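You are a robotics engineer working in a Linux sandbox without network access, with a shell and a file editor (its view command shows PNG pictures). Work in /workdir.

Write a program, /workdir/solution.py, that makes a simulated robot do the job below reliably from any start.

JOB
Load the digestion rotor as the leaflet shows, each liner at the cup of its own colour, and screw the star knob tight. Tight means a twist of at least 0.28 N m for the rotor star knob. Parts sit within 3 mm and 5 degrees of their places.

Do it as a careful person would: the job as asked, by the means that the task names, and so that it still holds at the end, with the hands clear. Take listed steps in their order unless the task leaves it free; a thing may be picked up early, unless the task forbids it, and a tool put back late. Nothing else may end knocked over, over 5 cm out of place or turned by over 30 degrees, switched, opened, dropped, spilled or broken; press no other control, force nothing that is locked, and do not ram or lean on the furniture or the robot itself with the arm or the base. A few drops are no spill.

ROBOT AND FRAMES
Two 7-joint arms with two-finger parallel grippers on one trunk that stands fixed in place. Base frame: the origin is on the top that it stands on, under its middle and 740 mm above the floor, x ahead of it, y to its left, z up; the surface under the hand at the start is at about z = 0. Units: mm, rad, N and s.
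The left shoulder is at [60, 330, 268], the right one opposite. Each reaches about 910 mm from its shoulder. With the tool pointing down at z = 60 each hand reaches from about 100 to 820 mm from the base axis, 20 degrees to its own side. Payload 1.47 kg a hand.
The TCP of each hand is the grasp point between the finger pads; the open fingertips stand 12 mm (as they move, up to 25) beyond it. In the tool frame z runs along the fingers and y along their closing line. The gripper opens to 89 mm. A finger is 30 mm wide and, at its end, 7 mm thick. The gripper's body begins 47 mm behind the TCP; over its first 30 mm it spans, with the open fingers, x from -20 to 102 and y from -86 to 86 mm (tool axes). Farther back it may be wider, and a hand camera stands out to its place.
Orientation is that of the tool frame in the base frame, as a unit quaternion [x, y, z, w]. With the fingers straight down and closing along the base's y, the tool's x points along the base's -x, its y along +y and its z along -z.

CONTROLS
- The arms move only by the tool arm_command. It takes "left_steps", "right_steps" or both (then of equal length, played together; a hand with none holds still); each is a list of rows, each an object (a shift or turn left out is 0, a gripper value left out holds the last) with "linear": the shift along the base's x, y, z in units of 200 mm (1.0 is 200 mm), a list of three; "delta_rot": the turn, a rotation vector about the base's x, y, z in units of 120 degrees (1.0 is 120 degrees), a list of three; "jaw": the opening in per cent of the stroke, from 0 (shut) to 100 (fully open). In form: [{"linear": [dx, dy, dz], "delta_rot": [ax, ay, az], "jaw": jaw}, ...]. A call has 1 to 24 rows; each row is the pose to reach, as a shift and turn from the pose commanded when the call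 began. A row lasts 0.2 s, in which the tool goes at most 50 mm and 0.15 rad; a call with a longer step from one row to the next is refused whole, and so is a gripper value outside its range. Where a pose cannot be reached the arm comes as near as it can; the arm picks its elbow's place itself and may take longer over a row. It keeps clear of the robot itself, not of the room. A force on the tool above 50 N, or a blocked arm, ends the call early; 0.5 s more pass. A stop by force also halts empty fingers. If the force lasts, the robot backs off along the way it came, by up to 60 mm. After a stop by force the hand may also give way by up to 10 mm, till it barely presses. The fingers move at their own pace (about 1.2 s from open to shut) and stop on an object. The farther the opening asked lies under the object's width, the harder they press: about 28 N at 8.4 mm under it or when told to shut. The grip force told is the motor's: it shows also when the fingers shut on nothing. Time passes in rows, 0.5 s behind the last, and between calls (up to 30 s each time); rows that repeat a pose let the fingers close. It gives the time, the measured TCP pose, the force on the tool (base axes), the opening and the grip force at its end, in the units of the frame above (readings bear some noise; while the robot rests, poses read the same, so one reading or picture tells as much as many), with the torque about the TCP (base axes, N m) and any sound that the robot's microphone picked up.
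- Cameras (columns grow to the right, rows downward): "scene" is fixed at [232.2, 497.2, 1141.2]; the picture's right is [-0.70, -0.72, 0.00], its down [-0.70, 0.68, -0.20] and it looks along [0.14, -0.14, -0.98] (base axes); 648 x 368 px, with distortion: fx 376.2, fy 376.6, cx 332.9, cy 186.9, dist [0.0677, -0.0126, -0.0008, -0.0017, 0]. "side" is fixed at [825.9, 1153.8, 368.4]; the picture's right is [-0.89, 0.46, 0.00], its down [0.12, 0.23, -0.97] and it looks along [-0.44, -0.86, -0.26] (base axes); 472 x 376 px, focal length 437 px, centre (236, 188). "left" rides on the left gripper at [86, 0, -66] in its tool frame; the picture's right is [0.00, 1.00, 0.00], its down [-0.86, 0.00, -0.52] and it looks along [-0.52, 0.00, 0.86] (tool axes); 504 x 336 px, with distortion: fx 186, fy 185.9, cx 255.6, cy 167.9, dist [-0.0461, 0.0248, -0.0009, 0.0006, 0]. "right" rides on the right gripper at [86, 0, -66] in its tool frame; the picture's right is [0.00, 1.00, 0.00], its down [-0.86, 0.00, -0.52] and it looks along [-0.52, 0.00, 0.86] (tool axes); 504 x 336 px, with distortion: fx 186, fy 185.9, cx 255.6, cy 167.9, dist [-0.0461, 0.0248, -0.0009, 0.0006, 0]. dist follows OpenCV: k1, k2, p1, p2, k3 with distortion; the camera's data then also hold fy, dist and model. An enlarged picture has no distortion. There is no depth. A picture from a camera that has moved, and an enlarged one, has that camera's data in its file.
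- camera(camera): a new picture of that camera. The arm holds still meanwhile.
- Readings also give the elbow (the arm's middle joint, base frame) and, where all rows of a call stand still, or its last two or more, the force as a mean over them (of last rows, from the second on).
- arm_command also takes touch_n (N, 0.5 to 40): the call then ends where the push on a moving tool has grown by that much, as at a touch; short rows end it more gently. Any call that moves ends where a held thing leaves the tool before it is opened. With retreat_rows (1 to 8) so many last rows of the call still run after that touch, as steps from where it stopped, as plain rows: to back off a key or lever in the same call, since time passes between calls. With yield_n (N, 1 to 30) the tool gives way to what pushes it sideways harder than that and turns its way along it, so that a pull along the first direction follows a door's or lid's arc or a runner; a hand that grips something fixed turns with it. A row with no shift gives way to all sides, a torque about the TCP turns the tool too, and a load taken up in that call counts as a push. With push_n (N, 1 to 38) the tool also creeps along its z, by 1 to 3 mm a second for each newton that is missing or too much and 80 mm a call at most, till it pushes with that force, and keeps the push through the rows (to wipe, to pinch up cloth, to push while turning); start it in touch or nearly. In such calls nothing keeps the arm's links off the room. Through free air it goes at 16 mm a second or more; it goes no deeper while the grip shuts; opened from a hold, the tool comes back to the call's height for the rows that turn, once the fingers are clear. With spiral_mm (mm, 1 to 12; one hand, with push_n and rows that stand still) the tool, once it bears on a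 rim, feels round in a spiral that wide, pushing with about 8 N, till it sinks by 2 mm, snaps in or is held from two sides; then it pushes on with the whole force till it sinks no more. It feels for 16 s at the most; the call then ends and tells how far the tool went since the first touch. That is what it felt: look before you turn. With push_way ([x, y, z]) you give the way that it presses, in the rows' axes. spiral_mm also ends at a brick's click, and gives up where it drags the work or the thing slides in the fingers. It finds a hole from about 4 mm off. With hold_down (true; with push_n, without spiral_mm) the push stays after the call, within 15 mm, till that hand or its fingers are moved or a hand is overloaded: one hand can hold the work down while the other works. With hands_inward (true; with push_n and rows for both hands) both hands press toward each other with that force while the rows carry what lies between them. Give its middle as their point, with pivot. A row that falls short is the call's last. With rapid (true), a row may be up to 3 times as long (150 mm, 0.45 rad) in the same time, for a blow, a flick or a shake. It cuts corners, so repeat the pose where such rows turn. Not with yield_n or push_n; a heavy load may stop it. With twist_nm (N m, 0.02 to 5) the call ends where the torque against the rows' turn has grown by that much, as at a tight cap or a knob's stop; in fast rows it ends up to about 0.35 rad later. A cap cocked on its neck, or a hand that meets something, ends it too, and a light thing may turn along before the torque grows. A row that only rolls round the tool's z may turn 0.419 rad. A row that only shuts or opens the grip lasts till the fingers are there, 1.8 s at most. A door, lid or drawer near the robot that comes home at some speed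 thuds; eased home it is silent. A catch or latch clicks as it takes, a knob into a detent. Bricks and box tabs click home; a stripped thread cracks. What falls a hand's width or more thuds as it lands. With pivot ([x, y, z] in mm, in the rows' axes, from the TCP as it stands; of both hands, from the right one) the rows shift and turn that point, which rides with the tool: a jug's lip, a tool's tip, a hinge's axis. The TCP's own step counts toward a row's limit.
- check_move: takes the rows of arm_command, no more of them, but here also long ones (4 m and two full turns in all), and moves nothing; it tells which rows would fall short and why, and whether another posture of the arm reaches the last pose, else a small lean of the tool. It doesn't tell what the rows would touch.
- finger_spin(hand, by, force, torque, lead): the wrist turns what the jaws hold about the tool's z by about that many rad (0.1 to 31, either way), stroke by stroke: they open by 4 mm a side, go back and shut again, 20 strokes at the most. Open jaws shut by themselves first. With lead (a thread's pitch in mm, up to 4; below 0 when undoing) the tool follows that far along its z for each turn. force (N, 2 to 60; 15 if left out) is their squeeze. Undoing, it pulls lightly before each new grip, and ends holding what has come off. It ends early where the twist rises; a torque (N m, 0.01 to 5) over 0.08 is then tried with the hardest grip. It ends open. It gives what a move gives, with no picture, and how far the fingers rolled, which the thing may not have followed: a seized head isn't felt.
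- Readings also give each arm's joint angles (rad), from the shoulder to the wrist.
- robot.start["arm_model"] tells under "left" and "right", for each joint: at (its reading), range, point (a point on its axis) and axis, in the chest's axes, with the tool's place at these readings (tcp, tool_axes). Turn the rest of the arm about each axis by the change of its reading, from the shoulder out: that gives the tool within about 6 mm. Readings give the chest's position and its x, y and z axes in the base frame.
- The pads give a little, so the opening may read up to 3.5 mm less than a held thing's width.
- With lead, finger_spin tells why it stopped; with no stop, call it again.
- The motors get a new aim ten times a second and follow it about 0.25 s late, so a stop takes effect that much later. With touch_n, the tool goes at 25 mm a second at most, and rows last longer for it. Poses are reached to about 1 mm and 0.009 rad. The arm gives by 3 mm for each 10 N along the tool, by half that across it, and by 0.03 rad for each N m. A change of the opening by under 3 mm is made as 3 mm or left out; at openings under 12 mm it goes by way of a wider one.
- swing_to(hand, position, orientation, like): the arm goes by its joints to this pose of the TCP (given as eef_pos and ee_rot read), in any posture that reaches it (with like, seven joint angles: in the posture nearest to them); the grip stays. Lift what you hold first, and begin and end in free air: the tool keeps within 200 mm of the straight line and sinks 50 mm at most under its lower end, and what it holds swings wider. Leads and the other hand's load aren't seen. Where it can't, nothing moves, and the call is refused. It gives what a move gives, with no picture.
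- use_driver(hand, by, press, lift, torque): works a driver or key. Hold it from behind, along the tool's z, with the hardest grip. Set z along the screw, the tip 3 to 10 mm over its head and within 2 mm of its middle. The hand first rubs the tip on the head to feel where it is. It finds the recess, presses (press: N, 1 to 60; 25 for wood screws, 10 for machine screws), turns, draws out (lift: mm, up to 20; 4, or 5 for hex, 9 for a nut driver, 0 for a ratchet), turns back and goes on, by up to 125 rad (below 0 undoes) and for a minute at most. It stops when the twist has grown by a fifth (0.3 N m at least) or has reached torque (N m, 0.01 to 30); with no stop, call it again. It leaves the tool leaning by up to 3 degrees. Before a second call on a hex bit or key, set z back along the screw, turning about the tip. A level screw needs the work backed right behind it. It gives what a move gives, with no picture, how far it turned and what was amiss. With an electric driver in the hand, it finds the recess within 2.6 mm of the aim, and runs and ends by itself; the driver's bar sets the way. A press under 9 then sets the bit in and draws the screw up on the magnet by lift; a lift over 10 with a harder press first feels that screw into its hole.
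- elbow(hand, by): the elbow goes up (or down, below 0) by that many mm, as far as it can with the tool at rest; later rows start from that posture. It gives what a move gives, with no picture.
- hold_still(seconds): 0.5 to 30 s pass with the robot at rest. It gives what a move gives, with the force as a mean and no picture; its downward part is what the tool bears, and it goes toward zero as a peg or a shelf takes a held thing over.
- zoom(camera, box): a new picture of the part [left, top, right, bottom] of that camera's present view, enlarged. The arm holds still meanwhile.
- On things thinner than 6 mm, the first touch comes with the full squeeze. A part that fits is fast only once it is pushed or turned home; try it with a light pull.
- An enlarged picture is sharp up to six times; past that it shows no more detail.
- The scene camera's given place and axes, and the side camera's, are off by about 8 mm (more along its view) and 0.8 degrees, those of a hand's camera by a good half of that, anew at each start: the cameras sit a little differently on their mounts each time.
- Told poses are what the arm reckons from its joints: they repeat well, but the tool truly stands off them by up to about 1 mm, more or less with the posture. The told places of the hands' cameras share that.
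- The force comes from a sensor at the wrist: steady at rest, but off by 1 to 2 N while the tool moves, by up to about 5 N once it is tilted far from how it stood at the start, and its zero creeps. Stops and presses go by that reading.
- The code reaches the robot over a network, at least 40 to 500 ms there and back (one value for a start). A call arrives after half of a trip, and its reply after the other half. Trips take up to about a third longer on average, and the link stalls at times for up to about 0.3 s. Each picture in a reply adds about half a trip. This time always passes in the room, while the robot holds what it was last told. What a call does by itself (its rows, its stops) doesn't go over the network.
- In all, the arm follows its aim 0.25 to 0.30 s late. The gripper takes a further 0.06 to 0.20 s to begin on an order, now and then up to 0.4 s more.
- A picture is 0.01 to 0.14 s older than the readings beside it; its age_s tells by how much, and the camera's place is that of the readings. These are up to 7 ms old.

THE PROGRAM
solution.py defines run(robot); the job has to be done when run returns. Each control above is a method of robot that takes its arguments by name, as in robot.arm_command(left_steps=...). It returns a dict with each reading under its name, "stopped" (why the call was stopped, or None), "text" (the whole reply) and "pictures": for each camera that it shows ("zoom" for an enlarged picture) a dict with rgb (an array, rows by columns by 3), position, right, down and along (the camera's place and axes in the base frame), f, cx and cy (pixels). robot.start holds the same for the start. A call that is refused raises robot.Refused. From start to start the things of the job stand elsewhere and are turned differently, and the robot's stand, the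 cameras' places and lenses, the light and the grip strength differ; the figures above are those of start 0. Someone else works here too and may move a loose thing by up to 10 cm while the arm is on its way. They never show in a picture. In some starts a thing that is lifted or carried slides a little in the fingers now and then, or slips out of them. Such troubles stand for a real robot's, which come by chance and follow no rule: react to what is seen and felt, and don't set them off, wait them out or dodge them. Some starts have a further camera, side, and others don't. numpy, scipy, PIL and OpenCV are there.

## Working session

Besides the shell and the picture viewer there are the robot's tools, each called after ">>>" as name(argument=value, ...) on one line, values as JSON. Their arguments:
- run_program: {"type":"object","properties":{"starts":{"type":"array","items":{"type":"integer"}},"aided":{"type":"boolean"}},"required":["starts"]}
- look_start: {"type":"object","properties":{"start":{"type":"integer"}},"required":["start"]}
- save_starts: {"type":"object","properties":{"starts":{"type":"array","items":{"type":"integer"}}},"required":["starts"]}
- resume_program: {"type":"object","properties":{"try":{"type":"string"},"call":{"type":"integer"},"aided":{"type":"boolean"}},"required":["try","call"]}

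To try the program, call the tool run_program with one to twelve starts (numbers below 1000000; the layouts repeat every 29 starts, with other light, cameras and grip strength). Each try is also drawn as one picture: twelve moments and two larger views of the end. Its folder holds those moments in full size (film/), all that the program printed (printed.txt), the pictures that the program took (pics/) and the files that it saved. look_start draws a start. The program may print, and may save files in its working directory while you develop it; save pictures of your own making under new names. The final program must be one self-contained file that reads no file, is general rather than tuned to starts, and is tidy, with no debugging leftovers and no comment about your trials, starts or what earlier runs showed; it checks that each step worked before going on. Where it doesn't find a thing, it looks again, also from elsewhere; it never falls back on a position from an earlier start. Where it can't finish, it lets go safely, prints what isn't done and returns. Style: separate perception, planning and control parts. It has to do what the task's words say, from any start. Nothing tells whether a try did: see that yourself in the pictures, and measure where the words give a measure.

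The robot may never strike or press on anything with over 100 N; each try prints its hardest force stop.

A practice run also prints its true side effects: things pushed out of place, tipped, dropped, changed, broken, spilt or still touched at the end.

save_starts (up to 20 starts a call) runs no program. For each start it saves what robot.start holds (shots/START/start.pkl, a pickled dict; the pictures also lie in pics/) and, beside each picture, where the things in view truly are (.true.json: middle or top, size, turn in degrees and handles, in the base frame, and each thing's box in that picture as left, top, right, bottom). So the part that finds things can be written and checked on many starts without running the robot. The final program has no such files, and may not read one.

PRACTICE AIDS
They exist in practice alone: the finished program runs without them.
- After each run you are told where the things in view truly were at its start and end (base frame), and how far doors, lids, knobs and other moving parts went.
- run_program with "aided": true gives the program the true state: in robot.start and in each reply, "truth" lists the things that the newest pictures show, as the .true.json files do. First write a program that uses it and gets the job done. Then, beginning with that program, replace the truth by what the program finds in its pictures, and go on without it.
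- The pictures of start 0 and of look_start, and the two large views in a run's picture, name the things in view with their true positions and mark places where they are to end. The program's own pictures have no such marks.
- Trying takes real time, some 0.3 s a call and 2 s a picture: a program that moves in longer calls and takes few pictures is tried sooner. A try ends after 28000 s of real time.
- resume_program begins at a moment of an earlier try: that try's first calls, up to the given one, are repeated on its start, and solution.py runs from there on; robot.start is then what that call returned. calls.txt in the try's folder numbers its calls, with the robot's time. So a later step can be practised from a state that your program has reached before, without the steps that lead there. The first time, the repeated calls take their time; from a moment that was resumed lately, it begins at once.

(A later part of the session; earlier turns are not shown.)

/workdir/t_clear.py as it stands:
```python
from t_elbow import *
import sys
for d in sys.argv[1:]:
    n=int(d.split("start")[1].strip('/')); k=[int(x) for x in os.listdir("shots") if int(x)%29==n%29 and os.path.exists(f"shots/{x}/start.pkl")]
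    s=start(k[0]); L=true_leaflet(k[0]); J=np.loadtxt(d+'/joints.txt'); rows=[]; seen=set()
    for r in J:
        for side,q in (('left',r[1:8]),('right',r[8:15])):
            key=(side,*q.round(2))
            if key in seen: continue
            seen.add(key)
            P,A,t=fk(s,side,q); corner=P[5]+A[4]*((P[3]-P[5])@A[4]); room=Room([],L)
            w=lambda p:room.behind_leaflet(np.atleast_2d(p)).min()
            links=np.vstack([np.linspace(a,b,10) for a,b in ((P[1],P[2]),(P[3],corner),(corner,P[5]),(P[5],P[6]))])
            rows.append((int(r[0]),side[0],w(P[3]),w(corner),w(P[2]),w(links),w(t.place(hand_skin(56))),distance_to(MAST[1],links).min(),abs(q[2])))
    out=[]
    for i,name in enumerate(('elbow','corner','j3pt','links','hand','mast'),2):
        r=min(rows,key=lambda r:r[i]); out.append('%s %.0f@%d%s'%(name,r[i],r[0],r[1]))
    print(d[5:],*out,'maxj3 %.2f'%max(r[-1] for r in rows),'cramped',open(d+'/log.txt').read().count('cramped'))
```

>>> run_program(starts=[244,241,250,258,237,240,242,246,253,232,236,238])

```text
start 244: the program ran to its end; ended at 733 s after 460 calls; force stops 0; side effects: none; picture: runs/059_start244/film.png
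truly, at the start (base frame, mm): digestion rotor middle [253.0, 204.0, 84.0], turned -66.0 degrees; pressure sleeve middle [377.0, 88.0, 42.0], turned 38.0 degrees; red banded liner middle [162.0, -63.0, 52.0], turned -68.0 degrees; liner lid middle [370.0, 355.0, 14.0], turned 99.0 degrees; pressure sleeve middle [446.0, 234.0, 42.0], turned -117.0 degrees; yellow banded liner middle [196.0, -14.0, 52.0], turned 60.0 degrees; liner lid middle [563.0, 280.0, 14.0], turned 94.0 degrees; pressure sleeve middle [471.0, 166.0, 42.0], turned 122.0 degrees; green banded liner middle [322.0, -31.0, 52.0], turned -64.0 degrees; liner lid middle [192.0, 413.0, 14.0], turned -52.0 degrees; pressure sleeve middle [450.0, 445.0, 42.0], turned -35.0 degrees; blue banded liner middle [252.0, -96.0, 52.0], turned -78.0 degrees; liner lid middle [86.0, 147.0, 14.0], turned -91.0 degrees; rotor clamping cross middle [606.0, 464.0, 15.0], turned -144.0 degrees; rotor star knob middle [35.0, -132.0, 11.0], turned -67.0 degrees; leaflet middle [511.0, -62.0, 133.0], turned -135.0 degrees
truly, at the end (base frame, mm): digestion rotor middle [252.0, 204.0, 84.0], turned -67.0 degrees; pressure sleeve middle [201.0, 225.0, 56.0], turned -35.0 degrees; red banded liner middle [200.0, 224.0, 66.0], turned -1.0 degrees; liner lid middle [200.0, 224.0, 124.0], turned -43.0 degrees; pressure sleeve middle [232.0, 151.0, 56.0], turned 161.0 degrees; yellow banded liner middle [232.0, 151.0, 66.0], turned 56.0 degrees; liner lid middle [273.0, 256.0, 124.0], turned 102.0 degrees; pressure sleeve middle [305.0, 183.0, 56.0], turned 109.0 degrees; green banded liner middle [304.0, 183.0, 66.0], turned -34.0 degrees; liner lid middle [304.0, 183.0, 124.0], turned -115.0 degrees; pressure sleeve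 middle [273.0, 256.0, 56.0], turned -18.0 degrees; blue banded liner middle [273.0, 256.0, 66.0], turned 19.0 degrees; liner lid middle [232.0, 151.0, 124.0], turned -63.0 degrees; rotor clamping cross middle [252.0, 203.0, 138.0], turned 113.0 degrees; rotor star knob middle [252.0, 204.0, 164.0], turned 105.0 degrees
The rotor is loaded and the knob tightened to 0.48 N m.
real 655 s, cpu 72 s, calls 460

start 241: the program ran to its end; ended at 831 s after 549 calls; force stops 0; side effects: none; picture: runs/059_start241/film.png
truly, at the start (base frame, mm): digestion rotor middle [308.0, 208.0, 84.0], turned -147.0 degrees; pressure sleeve middle [565.0, 362.0, 42.0], turned -98.0 degrees; red banded liner middle [275.0, -99.0, 52.0], turned 28.0 degrees; liner lid middle [460.0, 517.0, 14.0], turned -128.0 degrees; pressure sleeve middle [453.0, 329.0, 42.0], turned 44.0 degrees; yellow banded liner middle [251.0, 24.0, 52.0], turned -151.0 degrees; liner lid middle [458.0, 121.0, 14.0], turned -163.0 degrees; pressure sleeve middle [661.0, 366.0, 42.0], turned 56.0 degrees; green banded liner middle [183.0, -18.0, 52.0], turned 132.0 degrees; liner lid middle [500.0, 267.0, 14.0], turned -18.0 degrees; pressure sleeve middle [591.0, 244.0, 42.0], turned -125.0 degrees; blue banded liner middle [75.0, 69.0, 52.0], turned 107.0 degrees; liner lid middle [148.0, 107.0, 14.0], turned 155.0 degrees; rotor clamping cross middle [628.0, 541.0, 15.0], turned 156.0 degrees; rotor star knob middle [89.0, -160.0, 11.0], turned -6.0 degrees; leaflet middle [557.0, 0.0, 133.0], turned -135.0 degrees
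truly, at the end (base frame, mm): digestion rotor middle [308.0, 207.0, 84.0], turned -148.0 degrees; pressure sleeve middle [253.0, 221.0, 56.0], turned 98.0 degrees; red banded liner middle [321.0, 262.0, 66.0], turned 54.0 degrees; liner lid middle [253.0, 220.0, 124.0], turned 88.0 degrees; pressure sleeve middle [321.0, 262.0, 56.0], turned 119.0 degrees; yellow banded liner middle [253.0, 220.0, 66.0], turned 104.0 degrees; liner lid middle [295.0, 152.0, 124.0], turned 169.0 degrees; pressure sleeve middle [295.0, 153.0, 56.0], turned -39.0 degrees; green banded liner middle [294.0, 152.0, 66.0], turned 136.0 degrees; liner lid middle [321.0, 262.0, 124.0], turned 17.0 degrees; pressure sleeve middle [363.0, 195.0, 56.0], turned -130.0 degrees; blue banded liner middle [363.0, 195.0, 66.0], turned 174.0 degrees; liner lid middle [363.0, 194.0, 124.0], turned -158.0 degrees; rotor clamping cross middle [308.0, 207.0, 138.0], turned 122.0 degrees; rotor star knob middle [308.0, 207.0, 164.0], turned -27.0 degrees
lid at the red cup: the part is no longer where it was
The rotor is loaded and the knob tightened to 0.46 N m.
real 660 s, cpu 58 s, calls 549

start 250: the program ran to its end; ended at 953 s after 626 calls; force stops 0; side effects: none; picture: runs/059_start250/film.png
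truly, at the start (base frame, mm): digestion rotor middle [382.0, 139.0, 84.0], turned -37.0 degrees; pressure sleeve middle [224.0, 283.0, 42.0], turned 58.0 degrees; red banded liner middle [272.0, -83.0, 52.0], turned -160.0 degrees; liner lid middle [356.0, 366.0, 14.0], turned -7.0 degrees; pressure sleeve middle [562.0, 229.0, 42.0], turned 75.0 degrees; yellow banded liner middle [235.0, 200.0, 52.0], turned 23.0 degrees; liner lid middle [473.0, 259.0, 14.0], turned -88.0 degrees; pressure sleeve middle [487.0, 626.0, 42.0], turned -175.0 degrees; green banded liner middle [269.0, -8.0, 52.0], turned 144.0 degrees; liner lid middle [153.0, 221.0, 14.0], turned -77.0 degrees; pressure sleeve middle [614.0, 368.0, 42.0], turned 51.0 degrees; blue banded liner middle [166.0, 66.0, 52.0], turned -108.0 degrees; liner lid middle [206.0, -136.0, 14.0], turned -53.0 degrees; rotor clamping cross middle [477.0, 425.0, 15.0], turned 162.0 degrees; rotor star knob middle [108.0, 131.0, 11.0], turned -105.0 degrees; leaflet middle [544.0, -25.0, 133.0], turned -136.0 degrees
truly, at the end (base frame, mm): digestion rotor middle [382.0, 139.0, 84.0], turned -37.0 degrees; pressure sleeve middle [438.0, 148.0, 56.0], turned 3.0 degrees; red banded liner middle [327.0, 130.0, 66.0], turned 115.0 degrees; liner lid middle [327.0, 130.0, 124.0], turned -99.0 degrees; pressure sleeve middle [375.0, 195.0, 56.0], turned 154.0 degrees; yellow banded liner middle [391.0, 84.0, 66.0], turned -2.0 degrees; liner lid middle [375.0, 195.0, 124.0], turned -29.0 degrees; pressure sleeve middle [390.0, 83.0, 56.0], turned -115.0 degrees; green banded liner middle [438.0, 148.0, 66.0], turned -176.0 degrees; liner lid middle [438.0, 147.0, 124.0], turned -59.0 degrees; pressure sleeve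 middle [327.0, 130.0, 56.0], turned -121.0 degrees; blue banded liner middle [375.0, 195.0, 66.0], turned 31.0 degrees; liner lid middle [391.0, 84.0, 124.0], turned -14.0 degrees; rotor clamping cross middle [383.0, 138.0, 138.0], turned 143.0 degrees; rotor star knob middle [382.0, 139.0, 164.0], turned -7.0 degrees
sleeve at the blue cup: a move was stopped: stopped in row 6 (left hand): the held thing left the tool; the commanded pose is now the measured one
sleeve at the blue cup: a move was stopped: stopped in row 5 (left hand): the held thing left the tool; the commanded pose is now the measured one
sleeve at the green cup: the part stopped 30 mm short of its seat
The rotor is loaded and the knob tightened to 0.47 N m.
real 705 s, cpu 75 s, calls 626

start 258: the program ran to its end; ended at 836 s after 466 calls; force stops 0; side effects: none; picture: runs/059_start258/film.png
truly, at the start (base frame, mm): digestion rotor middle [347.0, 205.0, 84.0], turned -138.0 degrees; pressure sleeve middle [417.0, 359.0, 42.0], turned 106.0 degrees; red banded liner middle [281.0, 8.0, 52.0], turned 160.0 degrees; liner lid middle [417.0, 61.0, 14.0], turned -7.0 degrees; pressure sleeve middle [606.0, 304.0, 42.0], turned 138.0 degrees; yellow banded liner middle [226.0, 106.0, 52.0], turned -30.0 degrees; liner lid middle [374.0, 572.0, 14.0], turned 148.0 degrees; pressure sleeve middle [482.0, 466.0, 42.0], turned -90.0 degrees; green banded liner middle [328.0, -35.0, 52.0], turned -136.0 degrees; liner lid middle [499.0, 272.0, 14.0], turned -93.0 degrees; pressure sleeve middle [183.0, 338.0, 42.0], turned 82.0 degrees; blue banded liner middle [144.0, 52.0, 52.0], turned 30.0 degrees; liner lid middle [129.0, -21.0, 14.0], turned 157.0 degrees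; rotor clamping cross middle [618.0, 451.0, 15.0], turned 46.0 degrees; rotor star knob middle [65.0, -58.0, 11.0], turned -27.0 degrees; leaflet middle [544.0, -19.0, 133.0], turned -134.0 degrees
truly, at the end (base frame, mm): digestion rotor middle [349.0, 206.0, 84.0], turned -140.0 degrees; pressure sleeve middle [353.0, 262.0, 56.0], turned -169.0 degrees; red banded liner middle [353.0, 262.0, 66.0], turned -79.0 degrees; liner lid middle [353.0, 262.0, 124.0], turned -2.0 degrees; pressure sleeve middle [344.0, 150.0, 56.0], turned 43.0 degrees; yellow banded liner middle [292.0, 212.0, 66.0], turned -126.0 degrees; liner lid middle [344.0, 150.0, 124.0], turned 62.0 degrees; pressure sleeve middle [292.0, 212.0, 56.0], turned 106.0 degrees; green banded liner middle [344.0, 150.0, 66.0], turned -144.0 degrees; liner lid middle [405.0, 201.0, 124.0], turned -98.0 degrees; pressure sleeve middle [404.0, 201.0, 56.0], turned 55.0 degrees; blue banded liner middle [404.0, 201.0, 66.0], turned 82.0 degrees; liner lid middle [293.0, 211.0, 124.0], turned 83.0 degrees; rotor clamping cross middle [349.0, 206.0, 138.0], turned 40.0 degrees; rotor star knob middle [349.0, 206.0, 164.0], turned 41.0 degrees
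The rotor is loaded and the knob tightened to 0.45 N m.
real 594 s, cpu 37 s, calls 466

start 237: the program ran to its end; ended at 890 s after 507 calls; force stops 0; side effects: none; picture: runs/059_start237/film.png
truly, at the start (base frame, mm): digestion rotor middle [273.0, 273.0, 84.0], turned -37.0 degrees; pressure sleeve middle [444.0, 191.0, 42.0], turned -41.0 degrees; red banded liner middle [299.0, -135.0, 52.0], turned 17.0 degrees; liner lid middle [495.0, 394.0, 14.0], turned 142.0 degrees; pressure sleeve middle [394.0, 420.0, 42.0], turned -157.0 degrees; yellow banded liner middle [230.0, 16.0, 52.0], turned -136.0 degrees; liner lid middle [414.0, 100.0, 14.0], turned 135.0 degrees; pressure sleeve middle [476.0, 303.0, 42.0], turned -126.0 degrees; green banded liner middle [341.0, 24.0, 52.0], turned 2.0 degrees; liner lid middle [366.0, 147.0, 14.0], turned -35.0 degrees; pressure sleeve middle [736.0, 240.0, 42.0], turned 134.0 degrees; blue banded liner middle [182.0, -25.0, 52.0], turned 49.0 degrees; liner lid middle [117.0, 193.0, 14.0], turned -104.0 degrees; rotor clamping cross middle [760.0, 418.0, 15.0], turned 116.0 degrees; rotor star knob middle [162.0, -134.0, 11.0], turned 6.0 degrees; leaflet middle [547.0, 14.0, 133.0], turned -137.0 degrees
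truly, at the end (base frame, mm): digestion rotor middle [273.0, 273.0, 84.0], turned -37.0 degrees; pressure sleeve middle [218.0, 265.0, 56.0], turned -114.0 degrees; red banded liner middle [218.0, 265.0, 66.0], turned 116.0 degrees; liner lid middle [281.0, 217.0, 124.0], turned 100.0 degrees; pressure sleeve middle [328.0, 280.0, 56.0], turned -169.0 degrees; yellow banded liner middle [281.0, 217.0, 66.0], turned -19.0 degrees; liner lid middle [218.0, 265.0, 124.0], turned 23.0 degrees; pressure sleeve middle [280.0, 217.0, 56.0], turned 161.0 degrees; green banded liner middle [328.0, 280.0, 66.0], turned -39.0 degrees; liner lid middle [265.0, 328.0, 124.0], turned 32.0 degrees; pressure sleeve middle [265.0, 328.0, 56.0], turned 89.0 degrees; blue banded liner middle [265.0, 329.0, 66.0], turned -104.0 degrees; liner lid middle [328.0, 280.0, 124.0], turned -12.0 degrees; rotor clamping cross middle [273.0, 272.0, 138.0], turned -128.0 degrees; rotor star knob middle [273.0, 273.0, 164.0], turned 90.0 degrees
lid at the green cup: the part is no longer where it was
The rotor is loaded and the knob tightened to 0.45 N m.
real 694 s, cpu 69 s, calls 507

start 240: the program ran to its end; ended at 781 s after 486 calls; force stops 0; side effects: none; picture: runs/059_start240/film.png
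truly, at the start (base frame, mm): digestion rotor middle [348.0, 206.0, 84.0], turned -131.0 degrees; pressure sleeve middle [118.0, 213.0, 42.0], turned -32.0 degrees; red banded liner middle [194.0, -61.0, 52.0], turned -132.0 degrees; liner lid middle [665.0, 344.0, 14.0], turned -56.0 degrees; pressure sleeve middle [557.0, 395.0, 42.0], turned -90.0 degrees; yellow banded liner middle [232.0, 129.0, 52.0], turned -71.0 degrees; liner lid middle [324.0, 31.0, 14.0], turned -73.0 degrees; pressure sleeve middle [401.0, 413.0, 42.0], turned -140.0 degrees; green banded liner middle [247.0, 20.0, 52.0], turned 179.0 degrees; liner lid middle [56.0, 157.0, 14.0], turned -169.0 degrees; pressure sleeve middle [409.0, 62.0, 42.0], turned -27.0 degrees; blue banded liner middle [135.0, 83.0, 52.0], turned -71.0 degrees; liner lid middle [313.0, -44.0, 14.0], turned -142.0 degrees; rotor clamping cross middle [738.0, 529.0, 15.0], turned -93.0 degrees; rotor star knob middle [45.0, -79.0, 11.0], turned 40.0 degrees; leaflet middle [553.0, 2.0, 133.0], turned -133.0 degrees
truly, at the end (base frame, mm): digestion rotor middle [348.0, 206.0, 84.0], turned -131.0 degrees; pressure sleeve middle [405.0, 210.0, 56.0], turned 12.0 degrees; red banded liner middle [345.0, 261.0, 66.0], turned 5.0 degrees; liner lid middle [292.0, 202.0, 124.0], turned -172.0 degrees; pressure sleeve middle [345.0, 262.0, 56.0], turned -16.0 degrees; yellow banded liner middle [292.0, 202.0, 66.0], turned -165.0 degrees; liner lid middle [345.0, 262.0, 124.0], turned 11.0 degrees; pressure sleeve middle [352.0, 150.0, 56.0], turned 154.0 degrees; green banded liner middle [352.0, 149.0, 66.0], turned 180.0 degrees; liner lid middle [405.0, 210.0, 124.0], turned -125.0 degrees; pressure sleeve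 middle [292.0, 202.0, 56.0], turned 178.0 degrees; blue banded liner middle [405.0, 210.0, 66.0], turned -22.0 degrees; liner lid middle [352.0, 150.0, 124.0], turned -99.0 degrees; rotor clamping cross middle [349.0, 206.0, 138.0], turned 139.0 degrees; rotor star knob middle [348.0, 206.0, 164.0], turned 104.0 degrees
The rotor is loaded and the knob tightened to 0.46 N m.
real 582 s, cpu 41 s, calls 486

start 242: the program ran to its end; ended at 762 s after 495 calls; force stops 0; side effects: none; picture: runs/059_start242/film.png
truly, at the start (base frame, mm): digestion rotor middle [268.0, -314.0, 84.0], turned -85.0 degrees; pressure sleeve middle [55.0, -191.0, 42.0], turned -14.0 degrees; red banded liner middle [516.0, -553.0, 52.0], turned 91.0 degrees; liner lid middle [480.0, 27.0, 14.0], turned 24.0 degrees; pressure sleeve middle [441.0, -254.0, 42.0], turned -38.0 degrees; yellow banded liner middle [327.0, -488.0, 52.0], turned -135.0 degrees; liner lid middle [119.0, -125.0, 14.0], turned 67.0 degrees; pressure sleeve middle [402.0, -151.0, 42.0], turned -97.0 degrees; green banded liner middle [408.0, -521.0, 52.0], turned -70.0 degrees; liner lid middle [407.0, -408.0, 14.0], turned -27.0 degrees; pressure sleeve middle [222.0, -75.0, 42.0], turned 65.0 degrees; blue banded liner middle [246.0, -536.0, 52.0], turned -107.0 degrees; liner lid middle [244.0, -605.0, 14.0], turned 75.0 degrees; rotor clamping cross middle [142.0, 82.0, 15.0], turned -20.0 degrees; rotor star knob middle [448.0, -665.0, 11.0], turned 23.0 degrees; leaflet middle [592.0, -295.0, 133.0], turned -92.0 degrees
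truly, at the end (base frame, mm): digestion rotor middle [268.0, -315.0, 84.0], turned -86.0 degrees; pressure sleeve middle [311.0, -352.0, 56.0], turned -124.0 degrees; red banded liner middle [227.0, -278.0, 66.0], turned 150.0 degrees; liner lid middle [305.0, -272.0, 124.0], turned -7.0 degrees; pressure sleeve middle [232.0, -357.0, 56.0], turned 153.0 degrees; yellow banded liner middle [231.0, -357.0, 66.0], turned 137.0 degrees; liner lid middle [311.0, -352.0, 124.0], turned -15.0 degrees; pressure sleeve middle [305.0, -272.0, 56.0], turned -108.0 degrees; green banded liner middle [311.0, -352.0, 66.0], turned -50.0 degrees; liner lid middle [232.0, -357.0, 124.0], turned -88.0 degrees; pressure sleeve middle [226.0, -278.0, 56.0], turned 112.0 degrees; blue banded liner middle [305.0, -272.0, 66.0], turned -48.0 degrees; liner lid middle [227.0, -278.0, 124.0], turned -167.0 degrees; rotor clamping cross middle [269.0, -315.0, 138.0], turned -86.0 degrees; rotor star knob middle [268.0, -315.0, 164.0], turned 68.0 degrees
The rotor is loaded and the knob tightened to 0.46 N m.
real 657 s, cpu 76 s, calls 495

start 246: the program ran to its end; ended at 752 s after 486 calls; force stops 0; side effects: none; picture: runs/059_start246/film.png
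truly, at the start (base frame, mm): digestion rotor middle [355.0, -229.0, 84.0], turned -51.0 degrees; pressure sleeve middle [59.0, -202.0, 42.0], turned 25.0 degrees; red banded liner middle [707.0, -241.0, 52.0], turned -88.0 degrees; liner lid middle [433.0, -92.0, 14.0], turned -166.0 degrees; pressure sleeve middle [281.0, -65.0, 42.0], turned 150.0 degrees; yellow banded liner middle [470.0, -328.0, 52.0], turned -174.0 degrees; liner lid middle [246.0, -374.0, 14.0], turned -35.0 degrees; pressure sleeve middle [234.0, -141.0, 42.0], turned 5.0 degrees; green banded liner middle [540.0, -242.0, 52.0], turned -41.0 degrees; liner lid middle [632.0, -292.0, 14.0], turned -59.0 degrees; pressure sleeve middle [177.0, -38.0, 42.0], turned -112.0 degrees; blue banded liner middle [554.0, -372.0, 52.0], turned -147.0 degrees; liner lid middle [402.0, -405.0, 14.0], turned 143.0 degrees; rotor clamping cross middle [162.0, 133.0, 15.0], turned 85.0 degrees; rotor star knob middle [698.0, -458.0, 11.0], turned -10.0 degrees; leaflet middle [564.0, 0.0, 133.0], turned -44.0 degrees
truly, at the end (base frame, mm): digestion rotor middle [355.0, -229.0, 84.0], turned -51.0 degrees; pressure sleeve middle [411.0, -235.0, 56.0], turned -41.0 degrees; red banded liner middle [300.0, -223.0, 66.0], turned 94.0 degrees; liner lid middle [300.0, -223.0, 124.0], turned -73.0 degrees; pressure sleeve middle [349.0, -286.0, 56.0], turned 43.0 degrees; yellow banded liner middle [349.0, -286.0, 66.0], turned 117.0 degrees; liner lid middle [411.0, -235.0, 124.0], turned 4.0 degrees; pressure sleeve middle [362.0, -173.0, 56.0], turned 38.0 degrees; green banded liner middle [411.0, -235.0, 66.0], turned -34.0 degrees; liner lid middle [349.0, -285.0, 124.0], turned -85.0 degrees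; pressure sleeve middle [300.0, -223.0, 56.0], turned -48.0 degrees; blue banded liner middle [362.0, -173.0, 66.0], turned -101.0 degrees; liner lid middle [362.0, -173.0, 124.0], turned -164.0 degrees; rotor clamping cross middle [356.0, -229.0, 138.0], turned 128.0 degrees; rotor star knob middle [355.0, -229.0, 164.0], turned 51.0 degrees
liner at the red cup: a move was stopped: stopped in row 5 (right hand): the held thing left the tool; the commanded pose is now the measured one
lid at the red cup: a move was stopped: stopped in row 10 (right hand): the held thing left the tool; the commanded pose is now the measured one
The rotor is loaded and the knob tightened to 0.45 N m.
real 557 s, cpu 44 s, calls 486

start 253: the program ran to its end; ended at 730 s after 446 calls; force stops 0; side effects: none; picture: runs/059_start253/film.png
truly, at the start (base frame, mm): digestion rotor middle [330.0, -172.0, 84.0], turned -137.0 degrees; pressure sleeve middle [268.0, -365.0, 42.0], turned 110.0 degrees; red banded liner middle [557.0, -205.0, 52.0], turned 84.0 degrees; liner lid middle [294.0, 73.0, 14.0], turned 134.0 degrees; pressure sleeve middle [480.0, -125.0, 42.0], turned -70.0 degrees; yellow banded liner middle [455.0, -345.0, 52.0], turned -6.0 degrees; liner lid middle [197.0, -105.0, 14.0], turned -37.0 degrees; pressure sleeve middle [48.0, -183.0, 42.0], turned -171.0 degrees; green banded liner middle [496.0, -234.0, 52.0], turned -159.0 degrees; liner lid middle [393.0, -423.0, 14.0], turned 82.0 degrees; pressure sleeve middle [196.0, -313.0, 42.0], turned -135.0 degrees; blue banded liner middle [546.0, -466.0, 52.0], turned 145.0 degrees; liner lid middle [349.0, -475.0, 14.0], turned 99.0 degrees; rotor clamping cross middle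 [170.0, 108.0, 15.0], turned 49.0 degrees; rotor star knob middle [609.0, -366.0, 11.0], turned -107.0 degrees; leaflet middle [591.0, -32.0, 133.0], turned -45.0 degrees
truly, at the end (base frame, mm): digestion rotor middle [330.0, -172.0, 84.0], turned -137.0 degrees; pressure sleeve middle [275.0, -170.0, 56.0], turned -91.0 degrees; red banded liner middle [332.0, -116.0, 66.0], turned 124.0 degrees; liner lid middle [328.0, -228.0, 124.0], turned 63.0 degrees; pressure sleeve middle [328.0, -228.0, 56.0], turned -111.0 degrees; yellow banded liner middle [275.0, -170.0, 66.0], turned 144.0 degrees; liner lid middle [332.0, -115.0, 124.0], turned -59.0 degrees; pressure sleeve middle [332.0, -116.0, 56.0], turned 157.0 degrees; green banded liner middle [328.0, -228.0, 66.0], turned 128.0 degrees; liner lid middle [386.0, -173.0, 124.0], turned 120.0 degrees; pressure sleeve middle [386.0, -173.0, 56.0], turned -127.0 degrees; blue banded liner middle [386.0, -174.0, 66.0], turned -179.0 degrees; liner lid middle [275.0, -170.0, 124.0], turned -113.0 degrees; rotor clamping cross middle [331.0, -171.0, 138.0], turned 43.0 degrees; rotor star knob middle [330.0, -172.0, 164.0], turned -23.0 degrees
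The rotor is loaded and the knob tightened to 0.46 N m.
real 542 s, cpu 35 s, calls 446

start 232: the program ran to its end; ended at 713 s after 440 calls; force stops 0; side effects: none; picture: runs/059_start232/film.png
truly, at the start (base frame, mm): digestion rotor middle [406.0, 163.0, 84.0], turned 47.0 degrees; pressure sleeve middle [552.0, 249.0, 42.0], turned -98.0 degrees; red banded liner middle [303.0, 27.0, 52.0], turned 50.0 degrees; liner lid middle [488.0, 283.0, 14.0], turned -3.0 degrees; pressure sleeve middle [302.0, 374.0, 42.0], turned -142.0 degrees; yellow banded liner middle [229.0, 87.0, 52.0], turned -11.0 degrees; liner lid middle [419.0, 478.0, 14.0], turned 6.0 degrees; pressure sleeve middle [450.0, 351.0, 42.0], turned -161.0 degrees; green banded liner middle [277.0, -40.0, 52.0], turned -52.0 degrees; liner lid middle [206.0, 327.0, 14.0], turned 115.0 degrees; pressure sleeve middle [725.0, 315.0, 42.0], turned -88.0 degrees; blue banded liner middle [143.0, 120.0, 52.0], turned 31.0 degrees; liner lid middle [280.0, 224.0, 14.0], turned 34.0 degrees; rotor clamping cross middle [706.0, 495.0, 15.0], turned 27.0 degrees; rotor star knob middle [183.0, -108.0, 11.0], turned 150.0 degrees; leaflet middle [552.0, -7.0, 133.0], turned -137.0 degrees
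truly, at the end (base frame, mm): digestion rotor middle [406.0, 162.0, 84.0], turned 47.0 degrees; pressure sleeve middle [350.0, 160.0, 56.0], turned 135.0 degrees; red banded liner middle [409.0, 106.0, 66.0], turned 45.0 degrees; liner lid middle [350.0, 159.0, 124.0], turned -121.0 degrees; pressure sleeve middle [408.0, 106.0, 56.0], turned 152.0 degrees; yellow banded liner middle [463.0, 164.0, 66.0], turned 35.0 degrees; liner lid middle [404.0, 218.0, 124.0], turned 28.0 degrees; pressure sleeve middle [404.0, 218.0, 56.0], turned -78.0 degrees; green banded liner middle [404.0, 218.0, 66.0], turned 68.0 degrees; liner lid middle [463.0, 164.0, 124.0], turned 97.0 degrees; pressure sleeve middle [463.0, 164.0, 56.0], turned -116.0 degrees; blue banded liner middle [350.0, 160.0, 66.0], turned -41.0 degrees; liner lid middle [409.0, 106.0, 124.0], turned 76.0 degrees; rotor clamping cross middle [406.0, 162.0, 138.0], turned -43.0 degrees; rotor star knob middle [406.0, 162.0, 164.0], turned -146.0 degrees
The rotor is loaded and the knob tightened to 0.46 N m.
real 552 s, cpu 35 s, calls 440

start 236: the program ran to its end; ended at 720 s after 466 calls; force stops 0; side effects: none; picture: runs/059_start236/film.png
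truly, at the start (base frame, mm): digestion rotor middle [263.0, 273.0, 84.0], turned 152.0 degrees; pressure sleeve middle [559.0, 261.0, 42.0], turned 129.0 degrees; red banded liner middle [95.0, -30.0, 52.0], turned 14.0 degrees; liner lid middle [455.0, 187.0, 14.0], turned -34.0 degrees; pressure sleeve middle [481.0, 125.0, 42.0], turned -132.0 degrees; yellow banded liner middle [140.0, 132.0, 52.0], turned 84.0 degrees; liner lid middle [489.0, 237.0, 14.0], turned -40.0 degrees; pressure sleeve middle [414.0, 477.0, 42.0], turned -141.0 degrees; green banded liner middle [277.0, -21.0, 52.0], turned -131.0 degrees; liner lid middle [402.0, 68.0, 14.0], turned -89.0 degrees; pressure sleeve middle [345.0, 119.0, 42.0], turned 149.0 degrees; blue banded liner middle [175.0, 21.0, 52.0], turned -97.0 degrees; liner lid middle [204.0, 83.0, 14.0], turned -169.0 degrees; rotor clamping cross middle [502.0, 378.0, 15.0], turned 25.0 degrees; rotor star knob middle [158.0, -89.0, 11.0], turned -35.0 degrees; leaflet middle [487.0, -63.0, 133.0], turned -135.0 degrees
truly, at the end (base frame, mm): digestion rotor middle [263.0, 272.0, 84.0], turned 152.0 degrees; pressure sleeve middle [317.0, 288.0, 56.0], turned 156.0 degrees; red banded liner middle [317.0, 288.0, 66.0], turned 33.0 degrees; liner lid middle [317.0, 287.0, 124.0], turned -27.0 degrees; pressure sleeve middle [210.0, 256.0, 56.0], turned 95.0 degrees; yellow banded liner middle [247.0, 325.0, 66.0], turned -132.0 degrees; liner lid middle [279.0, 219.0, 124.0], turned -53.0 degrees; pressure sleeve middle [247.0, 325.0, 56.0], turned -94.0 degrees; green banded liner middle [209.0, 256.0, 66.0], turned 143.0 degrees; liner lid middle [210.0, 256.0, 124.0], turned -172.0 degrees; pressure sleeve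 middle [279.0, 219.0, 56.0], turned 136.0 degrees; blue banded liner middle [278.0, 219.0, 66.0], turned -62.0 degrees; liner lid middle [247.0, 325.0, 124.0], turned -62.0 degrees; rotor clamping cross middle [263.0, 272.0, 138.0], turned -28.0 degrees; rotor star knob middle [263.0, 272.0, 164.0], turned 64.0 degrees
The rotor is loaded and the knob tightened to 0.48 N m.
real 626 s, cpu 65 s, calls 466

start 238: the program ran to its end; ended at 2156 s after 1020 calls; force stops 0; side effects: none; picture: runs/059_start238/film.png
truly, at the start (base frame, mm): digestion rotor middle [333.0, 281.0, 84.0], turned -4.0 degrees; pressure sleeve middle [94.0, 245.0, 42.0], turned 168.0 degrees; red banded liner middle [402.0, 52.0, 52.0], turned -44.0 degrees; liner lid middle [201.0, 568.0, 14.0], turned 46.0 degrees; pressure sleeve middle [166.0, 312.0, 42.0], turned -7.0 degrees; yellow banded liner middle [337.0, 112.0, 52.0], turned -136.0 degrees; liner lid middle [163.0, 227.0, 14.0], turned 8.0 degrees; pressure sleeve middle [258.0, 460.0, 42.0], turned -120.0 degrees; green banded liner middle [405.0, 137.0, 52.0], turned -53.0 degrees; liner lid middle [71.0, 154.0, 14.0], turned 60.0 degrees; pressure sleeve middle [510.0, 554.0, 42.0], turned -63.0 degrees; blue banded liner middle [268.0, 60.0, 52.0], turned -174.0 degrees; liner lid middle [457.0, -62.0, 14.0], turned 103.0 degrees; rotor clamping cross middle [248.0, 680.0, 15.0], turned -89.0 degrees; rotor star knob middle [230.0, -28.0, 11.0], turned -87.0 degrees; weighing paper box middle [628.0, -320.0, 25.0], turned -84.0 degrees
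truly, at the end (base frame, mm): digestion rotor middle [333.0, 281.0, 84.0], turned -4.0 degrees; pressure sleeve middle [376.0, 318.0, 56.0], turned -110.0 degrees; red banded liner middle [290.0, 245.0, 66.0], turned -105.0 degrees; liner lid middle [327.0, 118.0, 18.0], turned 44.0 degrees; pressure sleeve middle [370.0, 239.0, 56.0], turned -6.0 degrees; yellow banded liner middle [371.0, 238.0, 66.0], turned -106.0 degrees; liner lid middle [376.0, 318.0, 124.0], turned 49.0 degrees; pressure sleeve middle [290.0, 245.0, 56.0], turned -160.0 degrees; green banded liner middle [376.0, 318.0, 66.0], turned -15.0 degrees; liner lid middle [291.0, 245.0, 124.0], turned 71.0 degrees; pressure sleeve middle [296.0, 323.0, 56.0], turned 7.0 degrees; blue banded liner middle [296.0, 324.0, 66.0], turned -13.0 degrees; liner lid middle [296.0, 324.0, 124.0], turned -138.0 degrees; rotor clamping cross middle [248.0, 680.0, 15.0], turned -89.0 degrees; rotor star knob middle [230.0, -28.0, 11.0], turned -87.0 degrees
sleeve at the blue cup: a move was stopped: stopped in row 5 (left hand): the held thing left the tool; the commanded pose is now the measured one
liner at the blue cup: a move was stopped: stopped in row 5 (left hand): the held thing left the tool; the commanded pose is now the measured one
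lid at the blue cup: a move was stopped: stopped (left hand): the held thing left the tool; the commanded pose is now the measured one
lid at the blue cup: the part has slid in the fingers
Stopped because no part was found for the lid at the yellow cup. Not done: lid at the yellow cup, cross, knob, tightening the knob.
real 1475 s, cpu 594 s, calls 1020
```

```bash
cd /workdir; python3 t_clear.py runs/059_start*; grep -n "PRINT" runs/059_start238/log.txt; awk '/lid at the blue cup: a move/{f=1} f' runs/059_start238/log.txt | grep -v "pic \|arrived\|swung\|TEXT\|elbow\|TRACE" | cut -c1-170 | head -120
```

```text
059_start232 elbow 205@1r corner 206@1r j3pt 211@1r links 135@116l hand 32@105l mast 194@141l maxj3 0.78 cramped 1
059_start236 elbow 214@1r corner 214@1r j3pt 213@1r links 113@60l hand 23@63l mast 115@221l maxj3 0.63 cramped 1
059_start237 elbow 186@3r corner 187@1r j3pt 184@1r links 88@99l hand 24@99l mast 136@347l maxj3 1.01 cramped 1
059_start238 elbow 443@475l corner 385@475l j3pt 470@475l links 77@367l hand 25@367l mast 97@885l maxj3 0.83 cramped 11
059_start240 elbow 246@1r corner 246@1r j3pt 253@1r links 136@308l hand 23@310l mast 75@382l maxj3 0.70 cramped 1
059_start241 elbow 189@399r corner 212@399r j3pt 160@399r links 131@148l hand 20@319l mast 112@240l maxj3 0.75 cramped 5
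059_start242 elbow 449@1l corner 402@181r j3pt 426@1l links 98@181r hand 29@181r mast 71@423r maxj3 0.99 cramped 11
059_start244 elbow 232@2r corner 231@2r j3pt 232@2r links 135@55l hand 27@55l mast 84@356l maxj3 0.80 cramped 3
059_start246 elbow 215@1l corner 214@1l j3pt 219@1l links 98@167r hand 19@152r mast 154@130r maxj3 0.68 cramped 1
059_start250 elbow 199@625r corner 192@625r j3pt 192@625r links 114@626r hand 28@195l mast 141@517r maxj3 0.81 cramped 5
059_start253 elbow 226@1l corner 226@1l j3pt 228@1l links 127@258r hand 29@76r mast 133@100r maxj3 0.63 cramped 1
059_start258 elbow 221@1r corner 216@1r j3pt 226@1r links 139@251l hand 20@251l mast 133@339l maxj3 0.69 cramped 1
58: 52 PRINT sleeve at the blue cup: a move was stopped: stopped in row 5 (left hand): the held thing left the tool; the commanded pose is now the measured one
220:199 PRINT liner at the blue cup: a move was stopped: stopped in row 5 (left hand): the held thing left the tool; the commanded pose is now the measured one
343:310 PRINT lid at the blue cup: a move was stopped: stopped (left hand): the held thing left the tool; the commanded pose is now the measured one
459:405 PRINT lid at the blue cup: the part has slid in the fingers
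1382:1010 PRINT Stopped because no part was found for the lid at the yellow cup. Not done: lid at the yellow cup, cross, knob, tightening the knob.
310 PRINT lid at the blue cup: a move was stopped: stopped (left hand): the held thing left the tool; the commanded pose is now the measured one
310 lost at [301.12 389.93 167.39] 8.80
316 fallen? lid [327.35 461.25  14.  ] 180.00 0.93
317 found lid [326.74 461.31  14.  ] 180.00 0.89 None True True 0.00
317 fallen? lid [335.45 458.55  14.  ] 124.00 0.67
317 fallen? lid [107.95 402.85  14.  ] 124.00 0.24
317 fallen? lid [143.05 271.55  14.  ] 124.00 0.24
320 review fallen lid [327.63 461.47  15.47] [0.89 0.16 1.47] 179.49 0.84
327 measure liner 0.97 shift [-0.23 -0.88  0.8 ] top [-0.2  -1.03  0.8 ] tilt 0.13
327   coloured True
327   seated liner at the blue cup [-0.68  0.64  1.61] 0.13
328 measure liner 0.65 shift [-0.49  1.16  0.16] top [-0.49  0.83  0.16] tilt 0.30
328   coloured True
328   seated liner at the red cup [0.48 1.3  1.01] 0.30
329 measure liner 0.95 shift [-1.62 -0.9   0.2 ] top [-1.87 -0.92  0.2 ] tilt 0.34
329   coloured True
329   seated liner at the green cup [0.48 0.23 0.91] 0.34
330 measure liner 0.97 shift [-1.37  0.01 -0.  ] top [-1.2  -0.09 -0.  ] tilt 0.31
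330   coloured True
330   seated liner at the yellow cup [-0.22 -0.55  1.01] 0.31
330 choice left -37.33 False
335 review fallen lid [326.7  461.06  13.48] [-0.93 -0.41 -1.98] 179.87 0.81
335 pick lid None [326.67 461.06  27.48] moved [-0.93 -0.41 -1.98] 0.81 [  0.46 301.65  32.32   0.07   0.     0.52  -0.  ]
339 confirm lid 0.82 [-0.46  0.21  0.11] 1.00
341 gripped 35.20 19.5 [ 0.4 -0.2  0.7]
344 held 0.67 shift [ 0.28  0.26 -0.1 ] turn [ 0.01  0.1  -0.  ] gap 35.20
344 set down lid [510.9  553.72  22.69] 108.00 [  0.47 502.83  28.84  -1.51   0.    -0.74   0.  ]
347 held 0.64 shift [ 0.78 -0.8   0.5 ] turn [-0.07 -0.07  0.01] gap 35.20
350     [call 350 arm_command] stopped in row 8 (left hand): the force on the tool changed by as much as was asked; the commanded pose now lies on the row's line, as far 
350   down [-0.59  0.13 -1.45] [-0.1  0.2  0.7] [-0.72  0.57 -0.01  1.96  0.89  1.02 -2.44]
355 fallen? lid [514.87 536.78  14.  ] 180.00 0.38
356 found lid [514.69 532.32  45.19] 174.99 0.45 None True True 0.00
356 fallen? lid [522.97 536.78  14.  ] 124.00 0.34
357 found lid [519.13 535.6   15.26] 123.70 0.71 None True True 0.00
357 fallen? lid [311.67 670.78  14.  ] 124.00 0.27
357 fallen? lid [311.67 707.58  17.  ] 53.00 0.23
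357 choice left -23.52 False
362 review fallen lid [518.85 536.34  14.12] [-0.28  0.74 -1.13] 123.08 0.83
362 pick lid None [513.08 546.55  21.77] moved [-0.28  0.74 -1.13] 0.83 [  0.43 502.93  26.59   1.66   0.     0.    -0.  ]
366 confirm lid 0.74 [0.03 0.09 0.09] 1.00
368 gripped 35.20 20.0 [ 0.3 -0.1  0.6]
371 held 0.78 shift [ 0.07 -0.1   0.03] turn [ 0.    0.03 -0.01] gap 35.20
371 set down lid [337.07  98.17  18.99] 84.00 [ -0.69 357.73  29.02  -0.35   0.     0.67  -0.  ]
374 held 0.88 shift [ 0.56 -0.61 -0.03] turn [-0.01  0.03  0.  ] gap 35.20
377     [call 377 arm_command] stopped in row 8 (left hand): the force on the tool changed by as much as was asked; the commanded pose now lies on the row's line, as far 
377   down [ 0.11 -0.2  -0.52] [0.5 0.  1.4] [ 0.38  0.53  0.44  2.02 -0.35  1.33  0.01]
382 fallen? lid [320.14 124.09  14.  ] 124.00 0.56
383 found lid [321.57 120.24  16.62] 144.39 0.56 None True True 0.00
383 fallen? lid [322.84 115.99  14.  ] 180.00 0.50
384 found lid [325.22 116.38  16.13] 163.90 0.53 None True True 0.00
384 fallen? lid [446.04 -54.81  26.  ] 0.00 0.31
385 found lid [456.73 -62.87  14.  ] 0.00 0.90 None True False 
385 fallen? lid [317.44 166.29  14.  ] 124.00 0.18
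386 found lid [315.19 168.8   16.57] 141.72 0.09 None True True 0.00
389 fallen? lid [320.14 124.09  14.  ] 124.00 0.69
390 found lid [322.89 119.85  16.54] 140.89 0.75 None True True 0.00
390 fallen? lid [328.24 124.09  14.  ] 124.00 0.53
390 fallen? lid [250.94 -15.31  17.  ] 53.00 0.21
390 fallen? lid [250.94 -15.31  17.  ] 53.00 0.20
390 choice left -30.36 False
394 review fallen lid [323.04 119.83  16.84] [ 0.15 -0.01  0.3 ] 140.63 0.73
394 pick lid None [326.37 111.6   27.66] moved [ 0.15 -0.01  0.3 ] 0.73 [ -0.68 338.5   36.1   -0.51   0.     0.    -0.  ]
398 confirm lid 0.51 [ 1.43 -2.06 -0.04] 1.00
400 gripped 35.50 19.9 [0.4 0.  1.2]
403 held 0.60 shift [ 1.34 -0.43  6.98] turn [  0.82 -15.97   0.03] gap 35.50
403 set down lid [337.07  98.17  23.62] 96.00 [ -0.7  360.68  36.17   0.35   0.     0.78  -0.  ]
405 held 0.61 shift [ 1.88 -0.19  7.21] turn [  0.88 -16.11   0.04] gap 35.50
405 PRINT lid at the blue cup: the part has slid in the fingers
408 held 0.61 shift [-0.09 -0.26  0.03] turn [ 0.   -0.06  0.  ] gap 35.50
408 set down lid [337.07  98.17  17.07] 84.00 [ -0.7  366.03  32.56  -0.34   0.     0.7   -0.  ]
410 held 0.69 shift [ 0.07 -1.43 -0.02] turn [-0.    0.06 -0.01] gap 35.50
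413     [call 413 arm_command] stopped in row 8 (left hand): the force on the tool changed by as much as was asked; the commanded pose now lies on the row's line, as far 
413   down [ 0.81  0.06 -1.07] [ 0.4 -0.2  1.6] [ 0.33  0.6   0.52  1.95 -0.4   1.42  0.05]
418 fallen? lid [326.22 113.65  14.  ] 180.00 0.51
419 found lid [323.24 118.79  16.62] 150.04 0.54 None True True 0.00
419 fallen? lid [328.92 127.15  14.  ] 124.00 0.40
420 found lid [325.22 118.66  16.62] 150.05 0.47 None True True 0.00
420 fallen? lid [444.02 -54.45  26.  ] 0.00 0.23
421 found lid [457.36 -62.75  14.  ] 0.00 0.89 None True False 
421 fallen? lid [318.12 163.95  14.  ] 124.00 0.20
422 found lid [319.65 167.31  16.39] 137.19 0.08 None True True 0.00
425 fallen? lid [320.82 124.45  14.  ] 124.00 0.66
426 found lid [323.7 119.1  16.6] 143.01 0.75 None True True 0.00
426 fallen? lid [328.92 124.45  14.  ] 124.00 0.54
426 fallen? lid [248.92 -12.25  17.  ] 53.00 0.19
426 fallen? lid [251.62 -14.95  17.  ] 53.00 0.19
426 choice left -31.81 False
430 review fallen lid [324.27 117.93  18.33] [ 0.57 -1.17  1.73] 143.11 0.74
430 pick lid None [329.12 111.06  29.53] moved [ 0.57 -1.17  1.73] 0.74 [ -0.68 340.74  31.69  -0.28   0.     0.     0.  ]
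434 confirm lid 0.47 [ 1.93 -1.73  0.23] 1.00
436 gripped 35.20 20.5 [0.1 0.2 1.1]
439 held 0.77 shift [ 2.08 -0.81  9.96] turn [ -0.52 -20.86   0.28] gap 35.20
439 set down lid [337.07  98.17  17.44] 84.00 [ -0.7  364.61  29.04  -0.34   0.     0.67  -0.  ]
441 held 0.83 shift [-0.25 -0.1  -0.  ] turn [-0.    0.12 -0.01] gap 35.20
444     [call 444 arm_command] stopped in row 7 (left hand): the force on the tool changed by as much as was asked; the commanded pose now lies on the row's line, as far 
444   down [ 0.56 -0.84  0.01] [0.2 0.  1.4] [ 0.23  0.61  0.62  1.98 -0.45  1.38  0.09]
449 fallen? lid [328.72 115.39  14.  ] 180.00 0.53
450 found lid [328.3  115.27  14.  ] 180.00 0.44 None True True 0.00
450 fallen? lid [336.82 118.09  14.  ] 124.00 0.45
451 found lid [326.76 122.66  16.64] 146.59 0.43 None True True 0.00
451 fallen? lid [320.62 165.69  14.  ] 124.00 0.20
452 found lid [324.81 157.36  16.58] 152.21 0.06 None True True 0.00
452 fallen? lid [443.82 -52.71  26.  ] 0.00 0.19
453 found lid [457.1  -62.74  14.  ] 0.00 0.90 None True False 
456 fallen? lid [323.32 126.19  14.  ] 124.00 0.64
457 found lid [327.62 119.55  16.63] 149.19 0.74 None True True 0.00
457 fallen? lid [331.42 126.19  14.  ] 124.00 0.56
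457 fallen? lid [174.12 216.99  26.  ] 0.00 0.23
457 fallen? lid [251.42 -15.91  17.  ] 53.00 0.22
457 choice left -32.24 False
461 review fallen lid [328.11 118.27  19.48] [ 0.49 -1.27  2.85] 148.52 0.74
461 pick lid None [331.65 111.88  31.42] moved [ 0.49 -1.27  2.85] 0.74 [ -0.67 343.19  33.03  -0.4    0.     0.    -0.  ]
465 confirm lid 0.44 [ 2.34 -2.71  0.15] 1.00
467 gripped 36.00 19.8 [0.  0.1 1.1]
470 held 0.58 shift [-2.67 -0.06 11.36] turn [ 0.25 -5.77  0.15] gap 36.00
470 set down lid [337.07  98.17  23.19] 108.00 [ -0.69 356.07  29.12  -0.34  -0.01   0.71   0.  ]
472 held 0.38 shift [-2.14 -0.51 -0.67] turn [-0.   -0.03  0.  ] gap 36.00
475     [call 475 arm_command] stopped in row 8 (left hand): the force on the tool changed by as much as was asked; the commanded pose now lies on the row's line, as far 
475   down [ 0.37 -0.24 -0.32] [0.1 0.  1.7] [ 0.15  0.65  0.69  1.98 -0.48  1.44  0.12]
480 fallen? lid [314.95 132.14  14.  ] 124.00 0.50
```

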